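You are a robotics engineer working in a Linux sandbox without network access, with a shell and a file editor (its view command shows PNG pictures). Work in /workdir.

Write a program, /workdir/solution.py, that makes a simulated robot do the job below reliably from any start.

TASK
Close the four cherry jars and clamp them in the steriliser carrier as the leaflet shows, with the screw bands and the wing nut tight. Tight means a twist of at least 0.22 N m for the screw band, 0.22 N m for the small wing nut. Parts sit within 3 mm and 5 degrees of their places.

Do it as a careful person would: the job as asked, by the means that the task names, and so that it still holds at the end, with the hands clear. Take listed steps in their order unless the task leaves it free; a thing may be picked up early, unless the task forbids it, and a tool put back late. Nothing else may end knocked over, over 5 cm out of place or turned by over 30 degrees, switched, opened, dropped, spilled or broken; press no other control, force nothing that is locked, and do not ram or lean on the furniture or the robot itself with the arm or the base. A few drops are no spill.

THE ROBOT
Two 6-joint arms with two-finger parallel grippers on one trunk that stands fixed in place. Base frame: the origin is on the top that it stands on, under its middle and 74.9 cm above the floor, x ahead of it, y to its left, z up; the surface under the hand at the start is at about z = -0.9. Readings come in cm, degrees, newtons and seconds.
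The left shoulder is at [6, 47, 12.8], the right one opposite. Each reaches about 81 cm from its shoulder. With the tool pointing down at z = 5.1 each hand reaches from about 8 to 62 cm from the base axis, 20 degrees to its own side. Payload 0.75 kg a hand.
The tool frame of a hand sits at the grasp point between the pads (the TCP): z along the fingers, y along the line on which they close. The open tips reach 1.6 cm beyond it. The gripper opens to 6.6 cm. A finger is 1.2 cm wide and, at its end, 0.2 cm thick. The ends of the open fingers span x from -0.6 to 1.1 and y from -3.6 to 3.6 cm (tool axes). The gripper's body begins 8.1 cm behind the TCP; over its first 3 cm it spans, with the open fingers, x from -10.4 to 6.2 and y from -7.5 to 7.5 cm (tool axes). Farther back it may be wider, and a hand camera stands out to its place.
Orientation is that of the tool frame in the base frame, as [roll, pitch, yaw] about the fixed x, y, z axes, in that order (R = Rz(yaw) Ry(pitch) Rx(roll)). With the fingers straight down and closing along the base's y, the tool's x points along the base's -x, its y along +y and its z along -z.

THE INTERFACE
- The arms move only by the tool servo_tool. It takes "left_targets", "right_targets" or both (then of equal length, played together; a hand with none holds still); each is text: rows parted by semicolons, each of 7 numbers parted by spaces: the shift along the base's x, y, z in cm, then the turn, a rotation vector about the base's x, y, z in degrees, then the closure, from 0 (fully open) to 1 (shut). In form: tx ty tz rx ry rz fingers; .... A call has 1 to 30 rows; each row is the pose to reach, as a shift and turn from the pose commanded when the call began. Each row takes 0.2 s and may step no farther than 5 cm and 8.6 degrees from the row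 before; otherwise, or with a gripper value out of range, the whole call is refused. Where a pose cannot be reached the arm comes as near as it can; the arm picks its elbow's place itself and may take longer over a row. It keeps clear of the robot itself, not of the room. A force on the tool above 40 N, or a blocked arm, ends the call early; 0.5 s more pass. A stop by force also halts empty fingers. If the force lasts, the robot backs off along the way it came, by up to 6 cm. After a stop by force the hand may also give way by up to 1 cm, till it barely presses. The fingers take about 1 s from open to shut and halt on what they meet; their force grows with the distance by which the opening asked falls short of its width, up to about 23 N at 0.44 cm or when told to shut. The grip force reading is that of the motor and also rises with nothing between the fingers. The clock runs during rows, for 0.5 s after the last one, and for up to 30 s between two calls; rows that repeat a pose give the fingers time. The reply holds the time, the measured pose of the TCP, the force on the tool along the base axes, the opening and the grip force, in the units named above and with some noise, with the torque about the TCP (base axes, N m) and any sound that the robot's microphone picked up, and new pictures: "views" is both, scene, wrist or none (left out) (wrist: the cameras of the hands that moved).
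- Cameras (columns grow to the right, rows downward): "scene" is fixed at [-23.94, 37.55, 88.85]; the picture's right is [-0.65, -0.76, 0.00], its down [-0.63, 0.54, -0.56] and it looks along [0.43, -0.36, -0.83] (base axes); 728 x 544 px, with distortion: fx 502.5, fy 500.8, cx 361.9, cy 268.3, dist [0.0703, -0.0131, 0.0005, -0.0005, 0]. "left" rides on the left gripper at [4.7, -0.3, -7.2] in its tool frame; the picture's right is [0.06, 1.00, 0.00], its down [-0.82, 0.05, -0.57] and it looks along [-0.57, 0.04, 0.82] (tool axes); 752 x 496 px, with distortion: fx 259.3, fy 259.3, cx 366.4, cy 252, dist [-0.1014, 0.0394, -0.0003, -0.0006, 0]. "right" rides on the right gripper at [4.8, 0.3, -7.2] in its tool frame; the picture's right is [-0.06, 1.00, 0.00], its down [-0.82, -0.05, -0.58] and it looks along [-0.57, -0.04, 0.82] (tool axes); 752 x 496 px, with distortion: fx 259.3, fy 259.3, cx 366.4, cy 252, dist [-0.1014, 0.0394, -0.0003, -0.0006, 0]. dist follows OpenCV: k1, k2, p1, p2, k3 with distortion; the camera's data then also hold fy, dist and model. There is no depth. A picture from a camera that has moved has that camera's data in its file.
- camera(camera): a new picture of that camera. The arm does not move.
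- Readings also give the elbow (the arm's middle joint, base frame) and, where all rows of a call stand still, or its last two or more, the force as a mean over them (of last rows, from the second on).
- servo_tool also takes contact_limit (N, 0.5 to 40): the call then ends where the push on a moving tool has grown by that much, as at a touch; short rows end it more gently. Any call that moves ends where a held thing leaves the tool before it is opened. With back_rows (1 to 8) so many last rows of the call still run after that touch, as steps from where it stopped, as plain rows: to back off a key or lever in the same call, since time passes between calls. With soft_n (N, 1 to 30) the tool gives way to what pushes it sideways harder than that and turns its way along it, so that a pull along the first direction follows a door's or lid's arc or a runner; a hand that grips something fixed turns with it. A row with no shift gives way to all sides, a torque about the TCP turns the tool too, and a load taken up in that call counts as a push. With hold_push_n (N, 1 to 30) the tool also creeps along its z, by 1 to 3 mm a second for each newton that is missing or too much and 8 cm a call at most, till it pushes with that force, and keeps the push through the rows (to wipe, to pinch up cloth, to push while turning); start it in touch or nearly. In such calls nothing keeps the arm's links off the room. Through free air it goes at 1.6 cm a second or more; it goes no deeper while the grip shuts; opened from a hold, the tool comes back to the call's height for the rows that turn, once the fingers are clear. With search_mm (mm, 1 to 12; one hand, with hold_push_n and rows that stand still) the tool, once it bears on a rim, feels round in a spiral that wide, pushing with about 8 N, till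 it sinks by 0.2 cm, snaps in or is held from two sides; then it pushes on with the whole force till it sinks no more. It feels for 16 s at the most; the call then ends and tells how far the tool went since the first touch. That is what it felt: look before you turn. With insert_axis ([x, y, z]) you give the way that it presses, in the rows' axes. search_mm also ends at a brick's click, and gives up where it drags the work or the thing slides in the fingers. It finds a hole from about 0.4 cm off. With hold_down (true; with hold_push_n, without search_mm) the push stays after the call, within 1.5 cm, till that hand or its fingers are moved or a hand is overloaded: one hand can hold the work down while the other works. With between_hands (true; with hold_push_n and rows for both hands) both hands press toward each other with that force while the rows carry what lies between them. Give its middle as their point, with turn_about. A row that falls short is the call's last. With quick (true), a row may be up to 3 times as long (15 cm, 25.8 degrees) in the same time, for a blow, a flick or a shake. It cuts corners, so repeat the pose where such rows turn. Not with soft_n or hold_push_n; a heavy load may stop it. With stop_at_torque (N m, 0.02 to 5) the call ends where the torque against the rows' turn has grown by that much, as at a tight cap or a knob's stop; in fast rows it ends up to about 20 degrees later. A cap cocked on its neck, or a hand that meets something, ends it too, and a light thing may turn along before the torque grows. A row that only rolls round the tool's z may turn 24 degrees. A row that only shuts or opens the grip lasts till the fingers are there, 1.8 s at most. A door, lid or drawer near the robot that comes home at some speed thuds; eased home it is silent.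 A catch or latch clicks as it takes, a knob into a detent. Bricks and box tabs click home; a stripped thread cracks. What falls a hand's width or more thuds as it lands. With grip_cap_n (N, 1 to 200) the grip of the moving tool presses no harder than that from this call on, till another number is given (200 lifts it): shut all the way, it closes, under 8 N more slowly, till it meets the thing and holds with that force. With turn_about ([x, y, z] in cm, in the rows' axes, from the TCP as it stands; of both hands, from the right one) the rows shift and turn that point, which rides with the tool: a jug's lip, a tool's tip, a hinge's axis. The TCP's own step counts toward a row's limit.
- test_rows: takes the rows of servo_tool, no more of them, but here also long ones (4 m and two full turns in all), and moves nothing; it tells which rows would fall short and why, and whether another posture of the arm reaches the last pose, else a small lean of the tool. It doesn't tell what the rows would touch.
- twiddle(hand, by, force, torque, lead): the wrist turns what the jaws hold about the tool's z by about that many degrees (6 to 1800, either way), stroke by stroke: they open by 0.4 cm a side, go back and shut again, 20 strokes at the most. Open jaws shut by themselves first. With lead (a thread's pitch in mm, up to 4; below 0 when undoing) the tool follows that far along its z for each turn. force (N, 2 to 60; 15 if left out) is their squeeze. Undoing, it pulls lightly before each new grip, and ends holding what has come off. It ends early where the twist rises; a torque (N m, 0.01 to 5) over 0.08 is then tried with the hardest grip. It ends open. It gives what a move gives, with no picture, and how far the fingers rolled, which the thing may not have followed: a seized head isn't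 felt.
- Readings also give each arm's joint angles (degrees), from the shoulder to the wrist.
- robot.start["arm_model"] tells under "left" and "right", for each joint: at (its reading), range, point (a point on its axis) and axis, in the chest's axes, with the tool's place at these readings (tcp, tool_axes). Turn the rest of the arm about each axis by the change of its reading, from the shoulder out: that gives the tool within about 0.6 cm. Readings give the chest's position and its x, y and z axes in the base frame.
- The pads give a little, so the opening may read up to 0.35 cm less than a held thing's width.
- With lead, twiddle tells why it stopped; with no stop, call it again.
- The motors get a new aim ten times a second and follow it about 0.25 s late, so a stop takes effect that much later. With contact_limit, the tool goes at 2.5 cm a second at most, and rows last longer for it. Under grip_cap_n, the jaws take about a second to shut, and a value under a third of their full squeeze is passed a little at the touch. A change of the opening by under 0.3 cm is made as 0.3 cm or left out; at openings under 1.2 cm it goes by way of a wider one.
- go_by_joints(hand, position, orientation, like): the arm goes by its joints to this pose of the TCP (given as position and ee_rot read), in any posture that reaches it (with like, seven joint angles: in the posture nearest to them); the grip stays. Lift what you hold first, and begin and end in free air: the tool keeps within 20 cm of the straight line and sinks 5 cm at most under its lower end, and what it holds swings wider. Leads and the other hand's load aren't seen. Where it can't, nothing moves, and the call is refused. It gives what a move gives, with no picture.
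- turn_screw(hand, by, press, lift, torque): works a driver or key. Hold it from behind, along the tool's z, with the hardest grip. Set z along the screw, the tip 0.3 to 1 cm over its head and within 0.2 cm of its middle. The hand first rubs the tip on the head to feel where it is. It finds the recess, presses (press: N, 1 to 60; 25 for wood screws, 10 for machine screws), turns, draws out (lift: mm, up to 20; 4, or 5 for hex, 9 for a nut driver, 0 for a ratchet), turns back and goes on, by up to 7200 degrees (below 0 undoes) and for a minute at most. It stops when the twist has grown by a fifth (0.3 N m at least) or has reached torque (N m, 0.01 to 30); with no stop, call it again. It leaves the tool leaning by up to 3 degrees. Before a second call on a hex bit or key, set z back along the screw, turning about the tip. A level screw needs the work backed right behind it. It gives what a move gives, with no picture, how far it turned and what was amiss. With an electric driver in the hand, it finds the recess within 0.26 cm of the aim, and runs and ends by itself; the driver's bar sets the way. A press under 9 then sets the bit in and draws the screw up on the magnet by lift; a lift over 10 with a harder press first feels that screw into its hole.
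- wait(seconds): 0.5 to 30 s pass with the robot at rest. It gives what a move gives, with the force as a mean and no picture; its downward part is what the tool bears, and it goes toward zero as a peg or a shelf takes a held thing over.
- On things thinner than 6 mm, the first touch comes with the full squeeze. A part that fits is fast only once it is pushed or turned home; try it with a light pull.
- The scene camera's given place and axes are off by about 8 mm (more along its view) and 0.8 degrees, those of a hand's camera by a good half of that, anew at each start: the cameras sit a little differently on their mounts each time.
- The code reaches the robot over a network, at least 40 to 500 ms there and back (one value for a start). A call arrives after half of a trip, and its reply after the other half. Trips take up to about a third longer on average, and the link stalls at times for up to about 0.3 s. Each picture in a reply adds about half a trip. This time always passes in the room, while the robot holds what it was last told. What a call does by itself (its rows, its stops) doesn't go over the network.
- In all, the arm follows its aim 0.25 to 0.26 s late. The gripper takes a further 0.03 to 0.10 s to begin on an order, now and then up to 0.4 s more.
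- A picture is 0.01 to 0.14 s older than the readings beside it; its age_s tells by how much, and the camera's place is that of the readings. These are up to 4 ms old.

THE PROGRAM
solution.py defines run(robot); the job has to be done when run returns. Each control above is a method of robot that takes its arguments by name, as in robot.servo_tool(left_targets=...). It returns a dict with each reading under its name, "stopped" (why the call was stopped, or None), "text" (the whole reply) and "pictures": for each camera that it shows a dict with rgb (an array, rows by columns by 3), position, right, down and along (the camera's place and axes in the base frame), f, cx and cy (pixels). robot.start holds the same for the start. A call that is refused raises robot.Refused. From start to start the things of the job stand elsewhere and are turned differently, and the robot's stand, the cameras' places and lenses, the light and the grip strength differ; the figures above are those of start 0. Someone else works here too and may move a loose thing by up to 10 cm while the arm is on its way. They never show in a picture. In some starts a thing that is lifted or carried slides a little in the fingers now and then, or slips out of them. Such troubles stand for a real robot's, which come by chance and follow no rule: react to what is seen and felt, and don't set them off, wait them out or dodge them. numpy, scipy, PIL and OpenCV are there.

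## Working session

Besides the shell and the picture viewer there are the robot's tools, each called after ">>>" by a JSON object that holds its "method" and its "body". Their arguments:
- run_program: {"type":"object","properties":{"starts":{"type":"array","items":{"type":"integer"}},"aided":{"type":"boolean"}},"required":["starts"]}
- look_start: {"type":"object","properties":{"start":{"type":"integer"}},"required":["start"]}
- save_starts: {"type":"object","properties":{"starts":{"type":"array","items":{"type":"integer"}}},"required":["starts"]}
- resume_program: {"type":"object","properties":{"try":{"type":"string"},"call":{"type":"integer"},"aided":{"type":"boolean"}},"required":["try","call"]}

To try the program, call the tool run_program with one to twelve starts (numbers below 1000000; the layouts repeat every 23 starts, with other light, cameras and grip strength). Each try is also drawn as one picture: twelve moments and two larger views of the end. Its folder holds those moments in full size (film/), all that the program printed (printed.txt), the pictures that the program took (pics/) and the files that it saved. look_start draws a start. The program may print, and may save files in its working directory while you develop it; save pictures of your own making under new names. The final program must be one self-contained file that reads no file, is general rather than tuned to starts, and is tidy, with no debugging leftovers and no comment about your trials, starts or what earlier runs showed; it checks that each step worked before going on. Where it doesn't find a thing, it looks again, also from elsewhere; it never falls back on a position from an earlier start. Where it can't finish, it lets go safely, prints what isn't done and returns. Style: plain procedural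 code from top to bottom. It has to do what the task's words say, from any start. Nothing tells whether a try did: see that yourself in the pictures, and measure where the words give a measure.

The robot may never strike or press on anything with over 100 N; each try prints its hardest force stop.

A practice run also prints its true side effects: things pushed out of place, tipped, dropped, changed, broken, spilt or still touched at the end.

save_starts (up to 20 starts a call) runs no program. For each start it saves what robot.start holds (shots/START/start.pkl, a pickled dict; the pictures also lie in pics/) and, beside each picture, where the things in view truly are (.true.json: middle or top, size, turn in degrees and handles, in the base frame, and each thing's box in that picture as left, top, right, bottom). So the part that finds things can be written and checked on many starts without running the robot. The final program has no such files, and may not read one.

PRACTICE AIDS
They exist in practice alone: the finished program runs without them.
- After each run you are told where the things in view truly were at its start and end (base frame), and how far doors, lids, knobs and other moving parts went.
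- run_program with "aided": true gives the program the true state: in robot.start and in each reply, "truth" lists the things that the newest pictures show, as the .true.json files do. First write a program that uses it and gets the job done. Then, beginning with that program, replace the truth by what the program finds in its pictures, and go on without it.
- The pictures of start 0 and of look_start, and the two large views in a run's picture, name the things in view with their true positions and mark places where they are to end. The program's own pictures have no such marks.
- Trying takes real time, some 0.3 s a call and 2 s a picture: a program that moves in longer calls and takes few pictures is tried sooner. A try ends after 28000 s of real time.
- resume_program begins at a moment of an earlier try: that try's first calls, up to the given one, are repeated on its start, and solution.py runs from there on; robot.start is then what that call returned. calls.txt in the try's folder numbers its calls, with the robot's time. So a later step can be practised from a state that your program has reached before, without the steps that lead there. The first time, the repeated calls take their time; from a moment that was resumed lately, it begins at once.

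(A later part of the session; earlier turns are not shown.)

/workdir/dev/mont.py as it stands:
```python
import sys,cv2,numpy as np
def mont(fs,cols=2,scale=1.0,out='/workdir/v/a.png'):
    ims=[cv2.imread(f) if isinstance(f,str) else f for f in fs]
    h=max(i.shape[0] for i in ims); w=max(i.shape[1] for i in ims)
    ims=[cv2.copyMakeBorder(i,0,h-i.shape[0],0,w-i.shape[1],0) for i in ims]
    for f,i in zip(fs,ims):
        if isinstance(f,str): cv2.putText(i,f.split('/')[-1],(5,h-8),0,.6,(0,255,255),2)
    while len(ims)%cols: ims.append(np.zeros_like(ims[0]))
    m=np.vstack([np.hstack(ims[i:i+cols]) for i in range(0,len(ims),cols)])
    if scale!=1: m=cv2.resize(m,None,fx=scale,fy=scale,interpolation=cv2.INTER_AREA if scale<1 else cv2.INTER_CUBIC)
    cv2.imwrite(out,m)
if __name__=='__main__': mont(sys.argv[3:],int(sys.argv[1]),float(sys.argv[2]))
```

>>> {"method": "run_program", "body": {"starts": [0,1,2,3], "aided": true}}

```text
start 0: the program crashed; ended at 34 s after 14 calls; force stops 0; side effects: none; picture: runs/011_start0/film.png
truly, at the start (base frame, cm): small cherry jar middle [27.0, 24.0, 2.7], turned -29.0 degrees; glass stopper middle [9.7, 12.1, 0.0], turned 5.0 degrees; small cherry jar middle [41.2, 42.2, 2.7], turned 117.0 degrees; glass stopper middle [51.5, -11.2, 0.0], turned 162.0 degrees; small cherry jar middle [47.1, 30.8, 2.7], turned 66.0 degrees; glass stopper middle [36.0, -15.7, 0.0], turned -10.0 degrees; small cherry jar middle [6.6, 27.0, 2.7], turned -125.0 degrees; glass stopper middle [28.6, -17.4, 0.0], turned -96.0 degrees; hold-down cross middle [48.3, 14.6, 0.2], turned -48.0 degrees; screw band middle [24.1, -40.5, -0.1], turned -132.0 degrees; screw band middle [5.9, -17.0, -0.1], turned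 -101.0 degrees; screw band middle [49.7, -2.3, -0.1], turned 10.0 degrees; screw band middle [40.2, -28.8, -0.1], turned -85.0 degrees; small wing nut middle [20.8, 32.8, 0.0], turned 16.0 degrees; steriliser carrier middle [27.3, 3.9, 5.3], turned -87.0 degrees; leaflet middle [72.1, 3.6, 12.3], turned -85.0 degrees
truly, at the end (base frame, cm): small cherry jar middle [27.0, 24.0, 2.7], turned -29.0 degrees; glass stopper middle [9.7, 12.1, 0.0], turned 5.0 degrees; small cherry jar middle [41.2, 42.2, 2.7], turned 117.0 degrees; glass stopper middle [51.5, -11.2, 0.0], turned 162.0 degrees; small cherry jar middle [47.1, 30.8, 2.7], turned 66.0 degrees; glass stopper middle [36.0, -15.7, 0.0], turned -10.0 degrees; small cherry jar middle [6.6, 27.0, 2.7], turned -125.0 degrees; glass stopper middle [28.6, -17.4, 0.0], turned -96.0 degrees; hold-down cross middle [48.3, 14.6, 0.2], turned -48.0 degrees; screw band middle [24.1, -40.5, -0.1], turned -132.0 degrees; screw band middle [5.9, -17.0, -0.1], turned -101.0 degrees; screw band middle [49.7, -2.3, -0.1], turned 10.0 degrees; screw band middle [40.2, -28.8, -0.1], turned -85.0 degrees; small wing nut middle [20.8, 32.8, 0.0], turned 16.0 degrees; steriliser carrier middle [27.3, 3.9, 5.3], turned -87.0 degrees
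Traceback (most recent call last):
  File "solution.py", line 86, in run
    go(h,T,'calib',views='wrist')
    ~~^^^^^^^^^^^^^^^^^^^^^^^^^^^
  File "solution.py", line 69, in go
    r=note(robot.servo_tool(**{h+'_targets':rows(ds+ds[-1:]*hold,g)},**(kw if part==1 else {})),tag,qc=qb,hand=h)
           ~~~~~~~~~~~~~~~~^^^^^^^^^^^^^^^^^^^^^^^^^^^^^^^^^^^^^^^^^^^^^^^^^^^^^^^^^^^^^^^^^^^^
Refused: row 12 steps farther than a row can; nothing moved

start 1: the program crashed; ended at 36 s after 13 calls; force stops 0; side effects: none; picture: runs/011_start1/film.png
truly, at the start (base frame, cm): small cherry jar middle [43.1, 3.7, 3.1], turned -80.0 degrees; glass stopper middle [13.5, -10.2, 0.4], turned 57.0 degrees; small cherry jar middle [9.0, 26.5, 3.1], turned 171.0 degrees; glass stopper middle [10.0, -21.4, 0.4], turned 178.0 degrees; small cherry jar middle [-3.8, 30.2, 3.1], turned -119.0 degrees; glass stopper middle [43.2, -6.3, 0.4], turned -124.0 degrees; small cherry jar middle [25.6, 35.5, 3.1], turned -57.0 degrees; glass stopper middle [34.1, -29.2, 0.4], turned -107.0 degrees; hold-down cross middle [45.0, 21.7, 0.6], turned -90.0 degrees; screw band middle [17.2, -37.1, 0.3], turned 7.0 degrees; screw band middle [32.4, -8.8, 0.3], turned 83.0 degrees; screw band middle [24.0, -11.5, 0.3], turned -11.0 degrees; screw band middle [33.1, -20.4, 0.3], turned -3.0 degrees; small wing nut middle [20.9, 21.8, 0.4], turned -151.0 degrees; steriliser carrier middle [24.0, 6.2, 5.7], turned -85.0 degrees; leaflet middle [68.4, 6.8, 12.7], turned -80.0 degrees
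truly, at the end (base frame, cm): small cherry jar middle [43.1, 3.7, 3.1], turned -80.0 degrees; glass stopper middle [13.5, -10.2, 0.4], turned 57.0 degrees; small cherry jar middle [9.0, 26.5, 3.1], turned 171.0 degrees; glass stopper middle [10.0, -21.4, 0.4], turned 178.0 degrees; small cherry jar middle [-3.8, 30.2, 3.1], turned -119.0 degrees; glass stopper middle [43.2, -6.3, 0.4], turned -124.0 degrees; small cherry jar middle [25.6, 35.5, 3.1], turned -57.0 degrees; glass stopper middle [34.1, -29.2, 0.4], turned -107.0 degrees; hold-down cross middle [45.0, 21.7, 0.6], turned -90.0 degrees; screw band middle [17.2, -37.1, 0.3], turned 7.0 degrees; screw band middle [32.4, -8.8, 0.3], turned 83.0 degrees; screw band middle [24.0, -11.5, 0.3], turned -11.0 degrees; screw band middle [33.1, -20.4, 0.3], turned -3.0 degrees; small wing nut middle [20.9, 21.8, 0.4], turned -151.0 degrees; steriliser carrier middle [24.0, 6.2, 5.7], turned -85.0 degrees
Traceback (most recent call last):
  File "solution.py", line 86, in run
    go(h,T,'calib',views='wrist')
    ~~^^^^^^^^^^^^^^^^^^^^^^^^^^^
  File "solution.py", line 69, in go
    r=note(robot.servo_tool(**{h+'_targets':rows(ds+ds[-1:]*hold,g)},**(kw if part==1 else {})),tag,qc=qb,hand=h)
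           ~~~~~~~~~~~~~~~~^^^^^^^^^^^^^^^^^^^^^^^^^^^^^^^^^^^^^^^^^^^^^^^^^^^^^^^^^^^^^^^^^^^^
Refused: row 11 steps farther than a row can; nothing moved

start 2: the program crashed; ended at 34 s after 14 calls; force stops 0; side effects: none; picture: runs/011_start2/film.png
truly, at the start (base frame, cm): small cherry jar middle [10.0, 2.8, 3.1], turned 47.0 degrees; glass stopper middle [35.1, -32.0, 0.5], turned 61.0 degrees; small cherry jar middle [31.4, 42.1, 3.1], turned -173.0 degrees; glass stopper middle [3.2, -17.0, 0.5], turned -136.0 degrees; small cherry jar middle [48.8, 5.1, 3.1], turned 122.0 degrees; glass stopper middle [59.3, 7.7, 0.5], turned -61.0 degrees; small cherry jar middle [20.8, 21.0, 3.1], turned -24.0 degrees; glass stopper middle [53.4, -26.0, 0.5], turned 175.0 degrees; hold-down cross middle [53.8, 26.4, 0.6], turned 95.0 degrees; screw band middle [26.9, -21.7, 0.3], turned 75.0 degrees; screw band middle [16.0, -27.3, 0.3], turned -124.0 degrees; screw band middle [39.2, -10.6, 0.3], turned -157.0 degrees; screw band middle [43.5, -25.4, 0.3], turned 164.0 degrees; small wing nut middle [38.7, 23.3, 0.4], turned 136.0 degrees; steriliser carrier middle [31.0, 5.1, 5.8], turned -87.0 degrees; leaflet middle [75.1, 17.7, 12.8], turned -85.0 degrees
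truly, at the end (base frame, cm): small cherry jar middle [10.0, 2.8, 3.1], turned 47.0 degrees; glass stopper middle [35.1, -32.0, 0.5], turned 61.0 degrees; small cherry jar middle [31.4, 42.1, 3.1], turned -173.0 degrees; glass stopper middle [3.2, -17.0, 0.5], turned -136.0 degrees; small cherry jar middle [48.8, 5.1, 3.1], turned 122.0 degrees; glass stopper middle [59.3, 7.7, 0.5], turned -61.0 degrees; small cherry jar middle [20.8, 21.0, 3.1], turned -24.0 degrees; glass stopper middle [53.4, -26.0, 0.5], turned 175.0 degrees; hold-down cross middle [53.8, 26.4, 0.6], turned 95.0 degrees; screw band middle [26.9, -21.7, 0.3], turned 75.0 degrees; screw band middle [16.0, -27.3, 0.3], turned -124.0 degrees; screw band middle [39.2, -10.6, 0.3], turned -157.0 degrees; screw band middle [43.5, -25.4, 0.3], turned 164.0 degrees; small wing nut middle [38.7, 23.3, 0.4], turned 136.0 degrees; steriliser carrier middle [31.0, 5.1, 5.8], turned -87.0 degrees
Traceback (most recent call last):
  File "solution.py", line 86, in run
    go(h,T,'calib',views='wrist')
    ~~^^^^^^^^^^^^^^^^^^^^^^^^^^^
  File "solution.py", line 69, in go
    r=note(robot.servo_tool(**{h+'_targets':rows(ds+ds[-1:]*hold,g)},**(kw if part==1 else {})),tag,qc=qb,hand=h)
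           ~~~~~~~~~~~~~~~~^^^^^^^^^^^^^^^^^^^^^^^^^^^^^^^^^^^^^^^^^^^^^^^^^^^^^^^^^^^^^^^^^^^^
Refused: row 12 steps farther than a row can; nothing moved

start 3: the program crashed; ended at 38 s after 15 calls; force stops 0; side effects: none; picture: runs/011_start3/film.png
truly, at the start (base frame, cm): small cherry jar middle [25.1, 25.2, 2.8], turned -57.0 degrees; glass stopper middle [36.3, -32.9, 0.1], turned -170.0 degrees; small cherry jar middle [34.7, 26.1, 2.8], turned 125.0 degrees; glass stopper middle [10.8, -17.0, 0.1], turned -46.0 degrees; small cherry jar middle [46.8, -4.2, 2.8], turned 49.0 degrees; glass stopper middle [49.7, -13.7, 0.1], turned -113.0 degrees; small cherry jar middle [47.1, 30.7, 2.8], turned -61.0 degrees; glass stopper middle [30.9, -23.7, 0.1], turned -172.0 degrees; hold-down cross middle [52.8, 15.1, 0.3], turned 78.0 degrees; screw band middle [22.0, -23.1, 0.0], turned -170.0 degrees; screw band middle [13.2, -27.1, 0.0], turned -92.0 degrees; screw band middle [32.7, -13.5, 0.0], turned 70.0 degrees; screw band middle [50.3, -23.5, 0.0], turned -92.0 degrees; small wing nut middle [8.1, 30.4, 0.1], turned -126.0 degrees; steriliser carrier middle [30.1, 2.4, 5.4], turned -95.0 degrees
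truly, at the end (base frame, cm): small cherry jar middle [25.1, 25.2, 2.8], turned -57.0 degrees; glass stopper middle [36.3, -32.9, 0.1], turned -170.0 degrees; small cherry jar middle [34.7, 26.1, 2.8], turned 125.0 degrees; glass stopper middle [10.8, -17.0, 0.1], turned -46.0 degrees; small cherry jar middle [46.8, -4.2, 2.8], turned 49.0 degrees; glass stopper middle [49.7, -13.7, 0.1], turned -113.0 degrees; small cherry jar middle [47.1, 30.7, 2.8], turned -61.0 degrees; glass stopper middle [30.9, -23.7, 0.1], turned -172.0 degrees; hold-down cross middle [52.8, 15.1, 0.3], turned 78.0 degrees; screw band middle [22.0, -23.1, 0.0], turned -170.0 degrees; screw band middle [13.2, -27.1, 0.0], turned -92.0 degrees; screw band middle [32.7, -13.5, 0.0], turned 70.0 degrees; screw band middle [50.3, -23.5, 0.0], turned -92.0 degrees; small wing nut middle [8.1, 30.4, 0.1], turned -126.0 degrees; steriliser carrier middle [30.1, 2.4, 5.4], turned -95.0 degrees
Traceback (most recent call last):
  File "solution.py", line 86, in run
    go(h,T,'calib',views='wrist')
    ~~^^^^^^^^^^^^^^^^^^^^^^^^^^^
  File "solution.py", line 69, in go
    r=note(robot.servo_tool(**{h+'_targets':rows(ds+ds[-1:]*hold,g)},**(kw if part==1 else {})),tag,qc=qb,hand=h)
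           ~~~~~~~~~~~~~~~~^^^^^^^^^^^^^^^^^^^^^^^^^^^^^^^^^^^^^^^^^^^^^^^^^^^^^^^^^^^^^^^^^^^^
Refused: row 1 steps farther than a row can; nothing moved
```

```bash
cd /workdir; ls runs; df -h . | tail -1; cd runs/*_start1/pics; python3 /workdir/dev/mont.py 3 0.66 $(ls *_right.png | sed -n '2,13p')
```

```text
003_start4
004_start0
005_start0
006_start0
007_start0
008_start0
009_start0
010_start0
011_start0
011_start1
011_start2
011_start3
/dev/vda        252G  1.8G   80G   3% /Traceback (most recent call last):
  File "/workdir/dev/mont.py", line 12, in <module>
    if __name__=='__main__': mont(sys.argv[3:],int(sys.argv[1]),float(sys.argv[2]))
                             ~~~~^^^^^^^^^^^^^^^^^^^^^^^^^^^^^^^^^^^^^^^^^^^^^^^^^^
  File "/workdir/dev/mont.py", line 4, in mont
    h=max(i.shape[0] for i in ims); w=max(i.shape[1] for i in ims)
ValueError: max() iterable argument is empty
```

View /workdir/v/a.png

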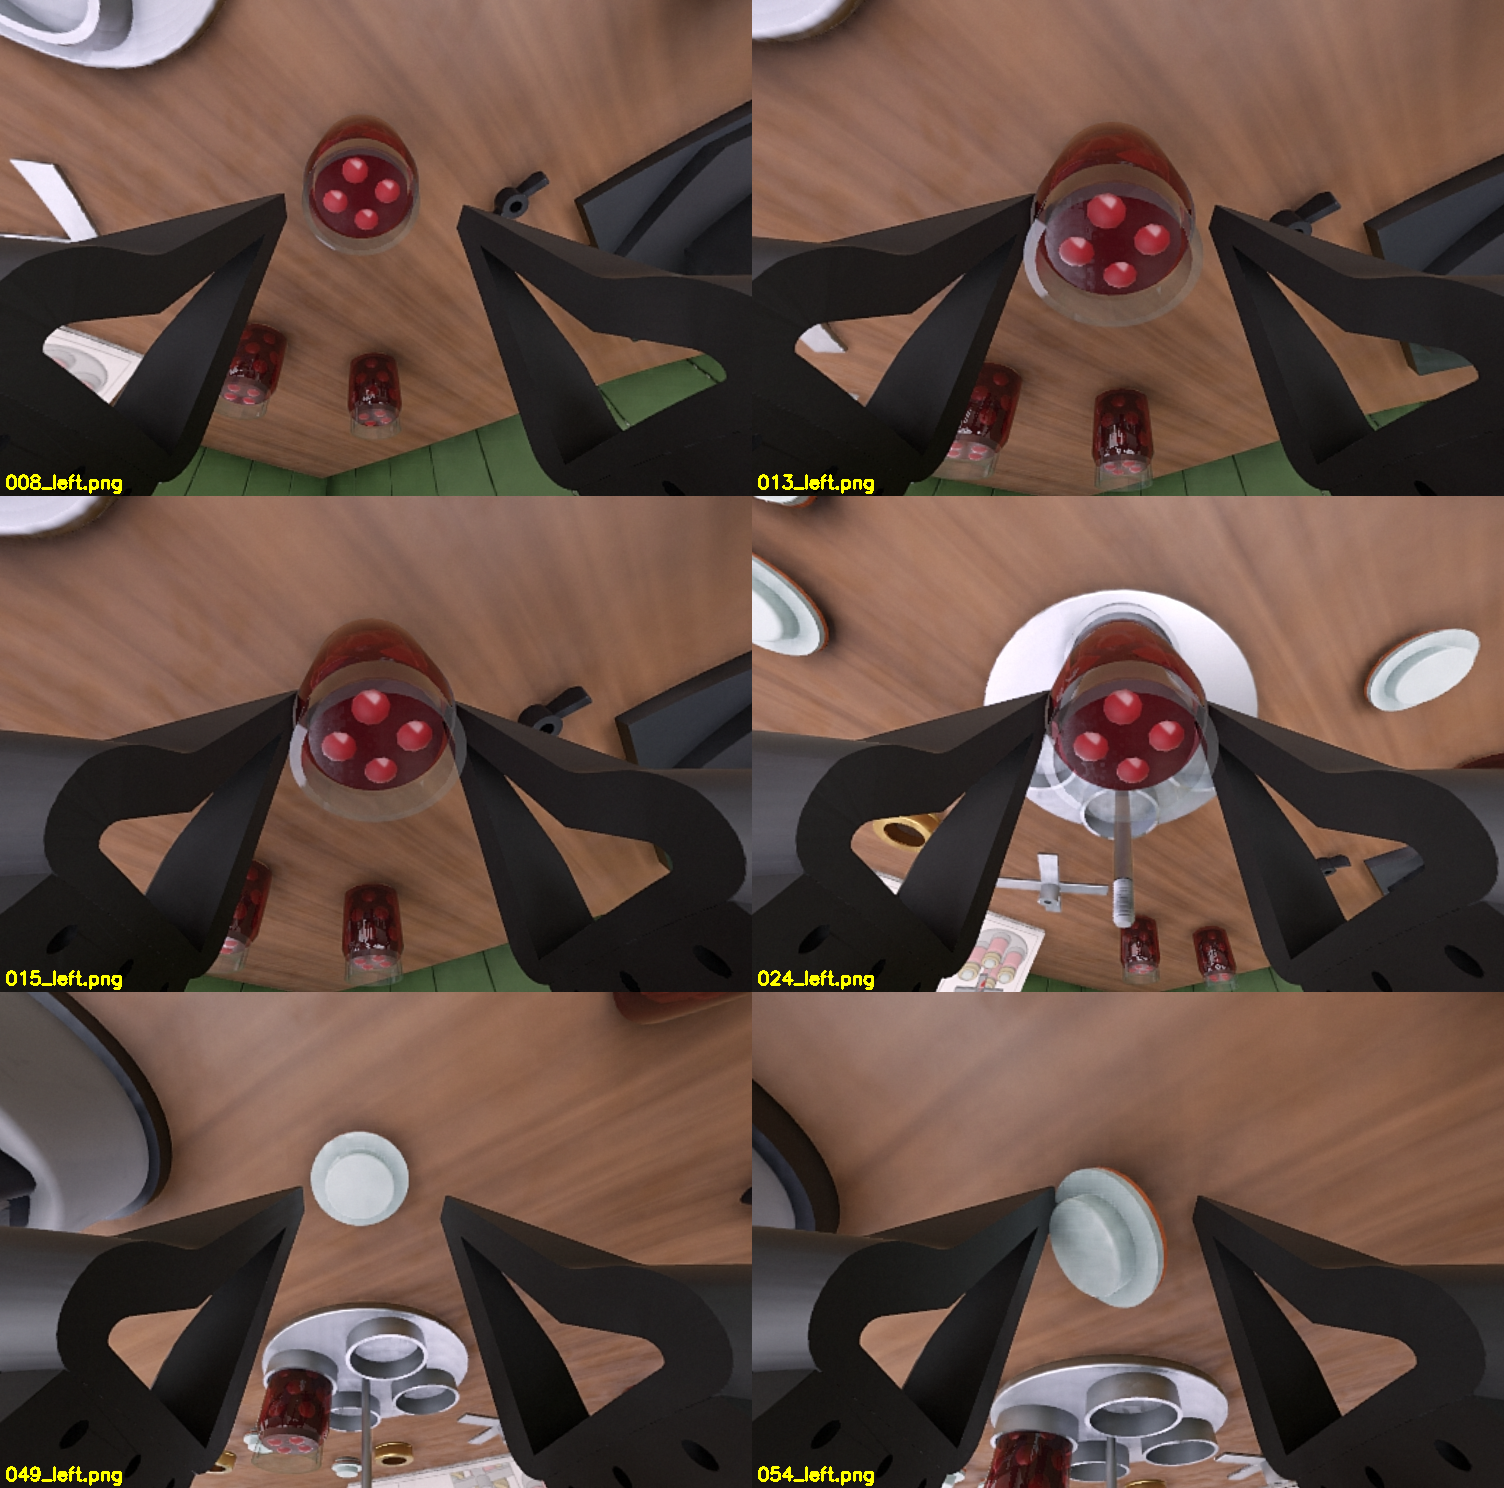

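```bash
cd /workdir; ls; ls dev runs; cat dev/lib1.py; echo ------; cat dev/e7.py
```

```text
dev
pics
runs
shots
solution.py
start0
v
dev:
ba.py
ba_004_start0.pkl
common.py
e1.py
e2.py
e3.py
e4.py
e5.py
e6.py
e7.py
km.py
lib0.py
lib1.py
lib2.py
mont.py
t1.py
t2.py
t3.py
vis0.py

runs:
003_start4
004_start0
005_start0
006_start0
007_start0
008_start0
009_start0
010_start0
011_start0
011_start1
011_start2
011_start3
import pickle, time
import numpy as np, cv2
from scipy.spatial.transform import Rotation as Rot
np.set_printoptions(precision=2,suppress=True,linewidth=220)
inv=np.linalg.inv
LOG=[]; S={}
J=[0,1,3,4,5,6]
def frame(p=(0,0,0),rv=(0,0,0)):
    T=np.eye(4); T[:3,:3]=cv2.Rodrigues(np.radians(np.array(rv,float)))[0]; T[:3,3]=p; return T
def rotvec(R): return Rot.from_matrix(R[:3,:3]).as_rotvec(degrees=True)
def diff(A,B): return np.r_[A[:3,3]-B[:3,3],rotvec(A[:3,:3]@B[:3,:3].T)]
def moved(T,d):
    U=frame(rv=d[3:6])@T if len(d)>3 else T.copy(); U[:3,3]=T[:3,3]+d[:3]; return U
def apply(T,p): return p@T[:3,:3].T+T[:3,3]
def about(p,a,deg):
    T=frame(rv=np.array(a)/np.linalg.norm(a)*deg); T[:3,3]=p-T[:3,:3]@p; return T
def chain(h,q):
    m=S['model'][h]; T=frame([0,0,12.8]); out=[]
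    for j,a in zip(J,q):
        out.append((apply(T,np.array(m['point'][j])),T[:3,:3]@m['axis'][j]))
        T=T@about(np.array(m['point'][j]),m['axis'][j],a-m['at'][j])
    E=np.eye(4); E[:3,:3]=Rot.from_matrix(np.array(m['tool_axes']).T).as_matrix(); E[:3,3]=m['tcp']
    return T@E,out
def fk(h,q): return chain(h,q)[0]
def jac(h,q):
    T,ax=chain(h,q); return np.array([np.r_[np.radians(np.cross(a,T[:3,3]-p)),a] for p,a in ax]).T
def ik(h,T,q,f=fk):
    q=np.array(q,float)
    for i in range(40):
        e=diff(T,f(h,q))
        if abs(e).max()<2e-3: break
        Jm=jac(h,q); d=np.linalg.solve(Jm.T@Jm+1e-5*np.eye(6),Jm.T@e); q+=d*min(1,15/abs(d).max())
    return q
def readT(h,r=None):
    r=r or S['r']; T=np.eye(4); T[:3,:3]=Rot.from_euler('xyz',r[h+'_ee_rot'],degrees=True).as_matrix(); T[:3,3]=r[h+'_position']; return T
def readq(h,r=None):
    r=r or S['r']; return ik(h,readT(h,r),np.array(r[h+'_joint angles'])[J])
def note(r,tag='',**kw):
    if 'clock' in r: S['r']=r
    LOG.append(dict(r,tag=tag,**kw)); return r
def dump(name='log.pkl'): pickle.dump(LOG,open(name,'wb'))
def rows(ds,g): return ';'.join(' '.join('%.3f'%v for v in [*d,g]) for d in ds)
------
SH={'left':np.array([6,47.]),'right':np.array([6,-47.])}
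SAG=np.array([0,0.7,0.55,0,0,0])
def azim(h,p): return np.degrees(np.arctan2(p[1]-SH[h][1],p[0]-SH[h][0]))
def wrap(a): return (a+180)%360-180
def pose(p,hd,z=(0,0,-1)):
    z=np.array(z,float)/np.linalg.norm(z); ax=np.cross([0,0,-1],z); s=np.linalg.norm(ax)
    return frame(p,ax/max(s,1e-9)*np.degrees(np.arctan2(s,-z[2])))@frame(rv=[0,0,hd])@frame(rv=[0,180,0])
def solve(h,T):
    s=1 if h=='left' else -1; a=azim(h,T[:3,3]); hd=np.degrees(np.arctan2(-T[0,1],T[1,1]))
    q=ik(h,T,[-s*a,10,80,0,90,s*wrap(hd-a)])
    return None if abs(diff(T,fk(h,q))).max()>0.05 or q[2]<25 or abs(q[5])>170 else q
def run(robot):
    note(robot.start); S['model']=robot.start['arm_model']; cmd={}
    for h in SH:
        T=fk(h,readq(h)-SAG); T[:3,:3]=np.diag([-1,1,-1.]); cmd[h]=ik(h,T,readq(h))
    C=None
    def go(h,T,tag,g=0,hold=1,**kw):
        q1=solve(h,T)
        if q1 is None: print('unreach',h,T[:3,3]); return
        q1=q1-SAG
        while True:
            qa=cmd[h]; dq=q1-qa; part=min(1,150/max(abs(dq[5])+abs(dq[0]),1e-6)); qb=qa+dq*part
            A,B=fk(h,qa),fk(h,qb); d=diff(B,A)
            n=int(np.ceil(max(np.linalg.norm(d[:3])/4,np.linalg.norm(d[3:])/7.,1e-3)))
            ds=[np.r_[d[:3]*t,diff(fk(h,qa+(qb-qa)*t),A)[3:]] for t in np.arange(1,n+1)/n]
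            cmd[h]=qb
            r=note(robot.servo_tool(**{h+'_targets':rows(ds+ds[-1:]*hold,g)},**(kw if part==1 else {})),tag,qc=qb,hand=h)
            if 'reach' in r['text'] or r['stopped']: print([l for l in r['text'].split('\n') if 'reach' in l],r['stopped'])
            if part==1: return r
    try:
        go('right',pose([28,-42,30],90),'park')
        for h,s in (('left',1),('right',-1)):
            for x,y,z,hd,tx,ty in ((28,42,30,-90,28,42),(30,32,30,0,30,32),(44,28,28,0,50,28),(37,12,26,-30,46,6),(24,26,30,-90,24,26),(9,23,30,0,7,23),(24,9,28,-90,25,6)):
                r=go(h,pose([x,y*s,z],hd*s,[tx-x,(ty-y)*s,-z]),'survey',views='wrist')
                for t in r['truth']:
                    if 'carrier' in t['name']: C=np.array([*t['centre'][:2],0])
            if C is None: C=np.array([28,-3,0.])
            a=np.radians(azim(h,C)); u=np.array([np.cos(a),np.sin(a),0]); v=np.array([-u[1],u[0],0])*s
            for back,side,z,rel in ((4,0,17,-140),(7,-6,18,-70),(18,10,16,-10),(3,0,18,0),(6,7,22,70),(10,0,20,140)):
                while True:
                    p=C-u*back+v*side+[0,0,z]; T=pose(p,np.degrees(a)+rel*s,C-p)
                    if solve(h,T) is not None: break
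                    back+=1
                go(h,T,'calib',views='wrist')
            for g in (0.5,0): go(h,pose([28,42*s,30],-90*s),'park',g,4,views='wrist' if g else 'none')
    finally: dump()
```

```bash
cd /workdir; cat dev/lib2.py; echo ------; cat dev/vis0.py; echo -----; cat dev/common.py; cat dev/mont.py
```

```text
CAL={'left':np.array([-0.15,-0.24,-0.09,-0.05,0.6,-0.32,0.67,0.75,-5.1,-4.25,0.34,0.98,0.12,-0.16,-0.09,0.27,1.05,-0.34,0.26,4.67,-1.,-0.07,-0.04,-0.15,-0.25,-0.78,-0.61]),
'right':np.array([-0.15,-0.43,-0.04,-0.34,-0.57,0.39,-0.26,0.24,-0.14,0.79,0.92,0.75,0.52,0.1,-0.04,-0.09,0.59,0.35,-0.3,-0.68,0.39,0.34,-0.09,0.09,-0.18,0.7,0.01])}
BAND=np.array([0.22,0.42,0.38,0.1,0.1,0.25])
SH={'left':np.array([6,47.]),'right':np.array([6,-47.])}
Z0=-0.9
def tfk(h,q):
    x=CAL[h]; T,ax=chain(h,q); D=np.eye(4); dq=x[6:12].copy()
    for k,j in enumerate((1,2,4)):
        p,a=ax[j]; w=ax[4][0] if j<4 else T[:3,3]; dq[j]+=x[18+k]*np.cross(w-p,[0,0,-1])@a/30
    for (p,a),d in zip(ax,dq): D=D@about(p,a,d)
    Z=frame(rv=[0,0,(1 if h=='left' else -1)*q[5]])
    return frame(x[21:24],x[24:27])@D@T@Z@frame(x[12:15],x[15:18])@inv(Z)
def down(p,yaw,pitch=0):
    T=np.eye(4); T[:3,:3]=Rot.from_euler('ZY',[yaw,pitch],degrees=True).as_matrix()@np.diag([-1.,1,-1]); T[:3,3]=p; return T
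def azim(h,p): return np.degrees(np.arctan2(p[1]-SH[h][1],p[0]-SH[h][0]))
def wrap(a): return (a+180)%360-180
def heading(T): return np.degrees(np.arctan2(-T[0,1],T[1,1]))
def solve(h,T):
    s=1 if h=='left' else -1; a=azim(h,T[:3,3])
    q=ik(h,T,[-s*a,10,80,0,90,s*wrap(heading(T)-a)],tfk)
    if abs(diff(T,tfk(h,q))).max()>0.05 or q[2]<14 or abs(q[5])>174: print('UNREACHABLE',h,T[:3,3],q)
    return q
def here(h): return tfk(h,readq(h))
def init(robot,g={}):
    S['robot']=robot; note(robot.start,'start')
    S['model']=robot.start.get('arm_model') or pickle.load(open('/workdir/shots/0/start.pkl','rb'))['arm_model']
    S['lag']={h:np.zeros(6) for h in SH}; S['g']={h:g.get(h,0.) for h in SH}
BASEKEYS=('position','ee_rot','wrist_','grip_width','finger_force','joint','elbow','chest','clock','text','pictures','truth','stopped','mean force','arm_model')
def show(h,tag=''):
    r=S['r']; T=here(h)
    ex={k:v for k,v in r.items() if not any(b in k for b in BASEKEYS)}
    print('%d %s t=%.0f'%(len(LOG)-1,tag,r['clock']),T[:3,3]-[0,0,Z0],'tilt',np.degrees(T[:2,2]).round(1),'hd %.0f'%heading(T),'F',r.get(h+'_mean force',r[h+'_wrist_force']),'T',r[h+'_wrist_torque'],'w',r[h+'_grip_width'],r[h+'_finger_force'],r['stopped'] or '',ex or '')
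def play(h,ds,tag='',g=None,free=False,quiet=False,**kw):
    if g is not None: S['g'][h]=g
    q0=readq(h); qc=q0+S['lag'][h]
    r=note(S['robot'].servo_tool(**{h+'_targets':rows(ds,S['g'][h])},**kw),tag)
    lag=ik(h,moved(fk(h,qc),np.array(ds[-1],float)),readq(h))-readq(h)
    if r['stopped'] or 'hold_push_n' in kw or 'soft_n' in kw: lag*=0
    S['lag'][h]=np.clip(lag,-BAND*1.2,BAND*1.2) if free else lag
    if not quiet or r['stopped']: show(h,tag)
    return r
def go(h,T,tag='go',step=3.,g=None,free=True,**kw):
    q1=solve(h,T)
    while True:
        q0=readq(h); dq=q1-q0
        part=min(1,150/max(abs(dq[5])+abs(dq[0]),1e-6))
        qa=q0+S['lag'][h]; qb=q0+dq*part+BAND*np.clip(dq/0.1,-1,1)
        A,B=fk(h,qa),fk(h,qb); d=diff(B,A)
        n=int(np.ceil(max(np.linalg.norm(d[:3])/step,np.linalg.norm(d[3:])/7.5,1e-3)))
        n=min(n,29)
        ds=[np.r_[d[:3]*t,diff(fk(h,qa+(qb-qa)*t),A)[3:]] for t in np.arange(1,n+1)/n]
        if part==1: return play(h,ds+ds[-1:],tag,g,free,**kw)
        play(h,ds,tag,g,True,quiet=True)
def settle(h,T,tag='settle',tol=0.1,n=6,off=(0,0,0),**kw):
    for i in range(n):
        go(h,T,tag,quiet=True,**kw); e=diff(T@frame(off),here(h)@frame(off))
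        if np.linalg.norm(e[:2])<tol and abs(e[2])<2*tol: break
    show(h,tag+' x%d'%(i+1))
def grip(h,g,tag='grip',**kw): return play(h,[np.zeros(6)]*2,tag,g,**kw)
def look(h,tag='look',scene=True):
    r=note(S['robot'].servo_tool(**{h+'_targets':rows([np.zeros(6)],S['g'][h])},views='both' if scene else 'wrist'),tag); S['truth']=r['truth']; return r
def tr(name,near):
    t=min([t for t in S['truth'] if name in t['name']],key=lambda t:np.linalg.norm(np.array(t['centre'][:2])-near[:2]))
    print('    TRUTH',t['name'],t['centre'],'yaw',t['yaw'],'tilt',t['tilt'],'z',np.array(t['foot_top_z'])-Z0,{k:v for k,v in t.items() if k not in ('name','centre','size','yaw','tilt','foot_top_z','box')} or ''); return t
def pick(h,name,p,yaw,z,lift,g0=0):
    go(h,down([*here(h)[:2,3],Z0+18],heading(here(h))),g=g0,quiet=True)
    go(h,down([*p,Z0+16],yaw),views='wrist',quiet=True)
    settle(h,down([*p,Z0+z+4],yaw)); look(h,scene=False)
    settle(h,down([*p,Z0+z],yaw),step=1,n=3); look(h,scene=False)
    grip(h,1); look(h); tr(name,p)
    go(h,down([*p,Z0+lift],yaw)); look(h); t=tr(name,p)
    print('    in hand',apply(inv(here(h)),np.array(t['centre'])))
def centre(h,name,xy,n=3):
    for i in range(n):
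        look(h); t=tr(name,here(h)[:3,3]); e=np.array(xy)-t['centre'][:2]
        if np.linalg.norm(e)<0.12: break
        settle(h,moved(here(h),[*e,0]),n=3)
CAR=frame([27.31,3.89,Z0],[0,0,3.3])
def well(a,b): return apply(CAR,np.array([4.2*a,4.2*b,0]))[:2]
KP=np.array([43,265,227,78,37,10.4])
def give(h,q,F,Tq=(0,0,0)):
    return np.degrees(jac(h,q).T@np.r_[np.array(F)*0.573,Tq]/KP)
def qrows(h,qs,tag='',**kw):
    A=fk(h,readq(h)+S['lag'][h]); return play(h,[diff(fk(h,q),A) for q in qs],tag,**kw)
def qmove(h,qb,n,hold=0,tag='',**kw):
    qa=readq(h)+S['lag'][h]; return qrows(h,[qa+(qb-qa)*k/n for k in range(1,n+1)]+[qb]*hold,tag,**kw)
def state(W):
    r=S['robot'].camera(camera='scene'); t=r['truth']
    b,j=[min([x for x in t if n in x['name']],key=lambda x:np.linalg.norm(np.array(x['centre'][:2])-W)) for n in ('band','jar')]
    print('   band',b['centre'],b['yaw'],b['tilt'],'jar',j['centre'],j['yaw'],j['tilt'],'rel',wrap(b['yaw']-j['yaw']))
------
import numpy as np, cv2
from scipy.spatial.transform import Rotation as Rot
from scipy.optimize import least_squares
np.set_printoptions(precision=2,suppress=True,linewidth=200)
def frame(p=(0,0,0),rv=(0,0,0)):
    T=np.eye(4); T[:3,:3]=cv2.Rodrigues(np.radians(np.array(rv,float)))[0]; T[:3,3]=p; return T
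def unframe(T): return np.r_[T[:3,3],Rot.from_matrix(T[:3,:3]).as_rotvec(degrees=True)]
inv=np.linalg.inv
def apply(T,p): return p@T[:3,:3].T+T[:3,3]
def camT(pic):
    T=np.eye(4); T[:3,:3]=Rot.from_matrix(np.array([pic['right'],pic['down'],pic['along']]).T).as_matrix(); T[:3,3]=pic['position']; return T
def toolT(d,h):
    T=np.eye(4); T[:3,:3]=Rot.from_euler('xyz',d[h+'_ee_rot'],degrees=True).as_matrix(); T[:3,3]=d[h+'_position']; return T
def project(pic,P):
    z=np.maximum(P[...,2],0.05); x=P[...,0]/z; y=P[...,1]/z
    k1,k2,p1,p2,k3=pic['dist']; r2=np.minimum(x*x+y*y,4.5 if k2>0 else 2)
    k=1+r2*(k1+r2*(k2+r2*k3))
    return np.stack([pic['cx']+pic['f']*(x*k+2*p1*x*y+p2*(r2+2*x*x)),pic['cy']+pic['fy']*(y*k+p1*(r2+2*y*y)+2*p2*x*y)],-1)
def rays(pic,uv):
    K=np.array([[pic['f'],0,pic['cx']],[0,pic['fy'],pic['cy']],[0,0,1]])
    xy=cv2.undistortPointsIter(np.array(uv,float).reshape(-1,1,2),K,np.array(pic['dist']),None,None,(3,50,1e-6)).reshape(-1,2)
    return np.c_[xy,np.ones(len(xy))]
def prep(pic):
    if 'gx' not in pic:
        im=cv2.GaussianBlur(pic['rgb'].astype(np.float32),(0,0),0.7)
        pic['gx']=cv2.Scharr(im,-1,1,0)/32; pic['gy']=cv2.Scharr(im,-1,0,1)/32
    return pic
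def measure(pic,uv,n,L,floor=2.5):
    im=pic.get('sm')
    if im is None: im=pic['sm']=cv2.GaussianBlur(pic['rgb'],(0,0),0.6)
    im=im.astype(np.float32)
    s=np.arange(-L-1.5,L+1.51,0.5); t=np.c_[-n[:,1],n[:,0]]
    prof=0
    for o in (-1.5,0,1.5):
        q=(uv[:,None]+s[None,:,None]*n[:,None]+o*t[:,None]).astype(np.float32)
        prof=prof+cv2.remap(im,q[...,0],q[...,1],cv2.INTER_CUBIC,borderMode=cv2.BORDER_REPLICATE)/3
    g=np.sqrt(((prof[:,2:]-prof[:,:-2])**2).mean(2)); s=s[1:-1]
    a,b,c=g[:,:-2],g[:,1:-1],g[:,2:]; s=s[1:-1]
    sc=np.where((b>=a)&(b>c)&(b>floor),np.sqrt(b)*np.exp(-0.5*(s/(0.6*L))**2),0)
    k=sc.argmax(1); i=np.arange(len(uv)); a,b,c=a[i,k],b[i,k],c[i,k]
    off=s[k]+0.25*(a-c)/np.minimum(a-2*b+c,-1e-6)
    w=np.where(sc[i,k]>0,np.minimum(b/12,1),0)
    return np.where(w>0,off,0),w
def hidden(P,eye,tubes):
    d=eye-P; d1=d/np.linalg.norm(d,axis=1)[:,None]; P=P+0.08*d1
    out=np.zeros(len(P),bool); dz=np.where(abs(d[:,2])<1e-6,1e-6,d[:,2])
    for x,y,ri,ro,z0,z1 in tubes:
        ta,tb=(z0-P[:,2])/dz,(z1-P[:,2])/dz
        lo,hi=np.maximum(np.minimum(ta,tb),0),np.minimum(np.maximum(ta,tb),1)
        q=P[:,:2]-(x,y); e=d[:,:2]
        rad=lambda t:np.linalg.norm(q+t[:,None]*e,axis=1)
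        tm=np.clip(-(q*e).sum(1)/((e*e).sum(1)+1e-9),lo,hi)
        out|=(hi>lo)&(rad(tm)<ro-0.01)&(np.maximum(rad(lo),rad(hi))>ri+0.01)
    return out
def circle(x,y,r,z,eye,kind,n):
    """kind: 'top' any; 'near' only the half facing the eye; 'far' only the far half"""
    a=np.linspace(0,2*np.pi,n,endpoint=False); u=np.c_[np.cos(a),np.sin(a),0*a]
    P=u*r+(x,y,z); T=np.c_[-u[:,1],u[:,0],0*a]
    f=((eye-P)*u).sum(1)
    k=np.ones(n,bool) if kind=='all' else f>0 if kind=='near' else f<0
    return P[k],T[k],u[k]
def finger_mask(rgb):
    m=np.zeros(rgb.shape[:2],np.uint8)
    cv2.fillPoly(m,[np.array([[0,225],[295,180],[300,230],[215,496],[0,496]]),np.array([[752,225],[440,180],[440,230],[510,496],[752,496]])],1)
    return m
def inside(pic,uv,m=5):
    H,W=pic['rgb'].shape[:2]
    ok=(uv[:,0]>m)&(uv[:,0]<W-1-m)&(uv[:,1]>m)&(uv[:,1]<H-1-m)
    if 'mask' in pic:
        q=np.clip(uv,0,[W-1,H-1]).astype(int); ok&=pic['mask'][q[:,1],q[:,0]]==0
    return ok
def normals(pic,T,P,Tn):
    Q=apply(T,P); uv=project(pic,Q); t=project(pic,apply(T,P+0.01*Tn))-uv
    t/=np.linalg.norm(t,axis=1)[:,None]+1e-12
    return uv,np.c_[t[:,1],-t[:,0]],inside(pic,uv)&(Q[:,2]>0.5)
def draw(pic,sets,box=None,z=2):
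    im=pic['rgb'][...,::-1]
    x0,y0,x1,y1=box or (0,0,im.shape[1],im.shape[0])
    im=cv2.warpAffine(im,np.array([[z,0,(0.5-x0)*z-0.5],[0,z,(0.5-y0)*z-0.5]]),(int((x1-x0)*z),int((y1-y0)*z)),flags=cv2.INTER_CUBIC)
    for uv,c in sets:
        for u in uv:
            q=((u-(x0,y0)+0.5)*z-0.5)
            if abs(q).max()<1e4: cv2.circle(im,(int(q[0]*16),int(q[1]*16)),12,c,-1,cv2.LINE_AA,4)
    return im
-----
import json,pickle,glob,os
import numpy as np
def things(i):
    out={}
    for c in ('scene','left','right'):
        for x in json.load(open(f'/workdir/shots/{i}/pics/000_{c}.true.json'))['things']:
            out[(x['name'],tuple(x['centre']))]=x
    return list(out.values())
def start(i): return pickle.load(open(f'/workdir/shots/{i}/start.pkl','rb'))
IDS=sorted(int(os.path.basename(p)) for p in glob.glob('/workdir/shots/*') if os.path.exists(p+'/start.pkl'))
import sys,cv2,numpy as np
def mont(fs,cols=2,scale=1.0,out='/workdir/v/a.png'):
    ims=[cv2.imread(f) if isinstance(f,str) else f for f in fs]
    h=max(i.shape[0] for i in ims); w=max(i.shape[1] for i in ims)
    ims=[cv2.copyMakeBorder(i,0,h-i.shape[0],0,w-i.shape[1],0) for i in ims]
    for f,i in zip(fs,ims):
        if isinstance(f,str): cv2.putText(i,f.split('/')[-1],(5,h-8),0,.6,(0,255,255),2)
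    while len(ims)%cols: ims.append(np.zeros_like(ims[0]))
    m=np.vstack([np.hstack(ims[i:i+cols]) for i in range(0,len(ims),cols)])
    if scale!=1: m=cv2.resize(m,None,fx=scale,fy=scale,interpolation=cv2.INTER_AREA if scale<1 else cv2.INTER_CUBIC)
    cv2.imwrite(out,m)
if __name__=='__main__': mont(sys.argv[3:],int(sys.argv[1]),float(sys.argv[2]))
```

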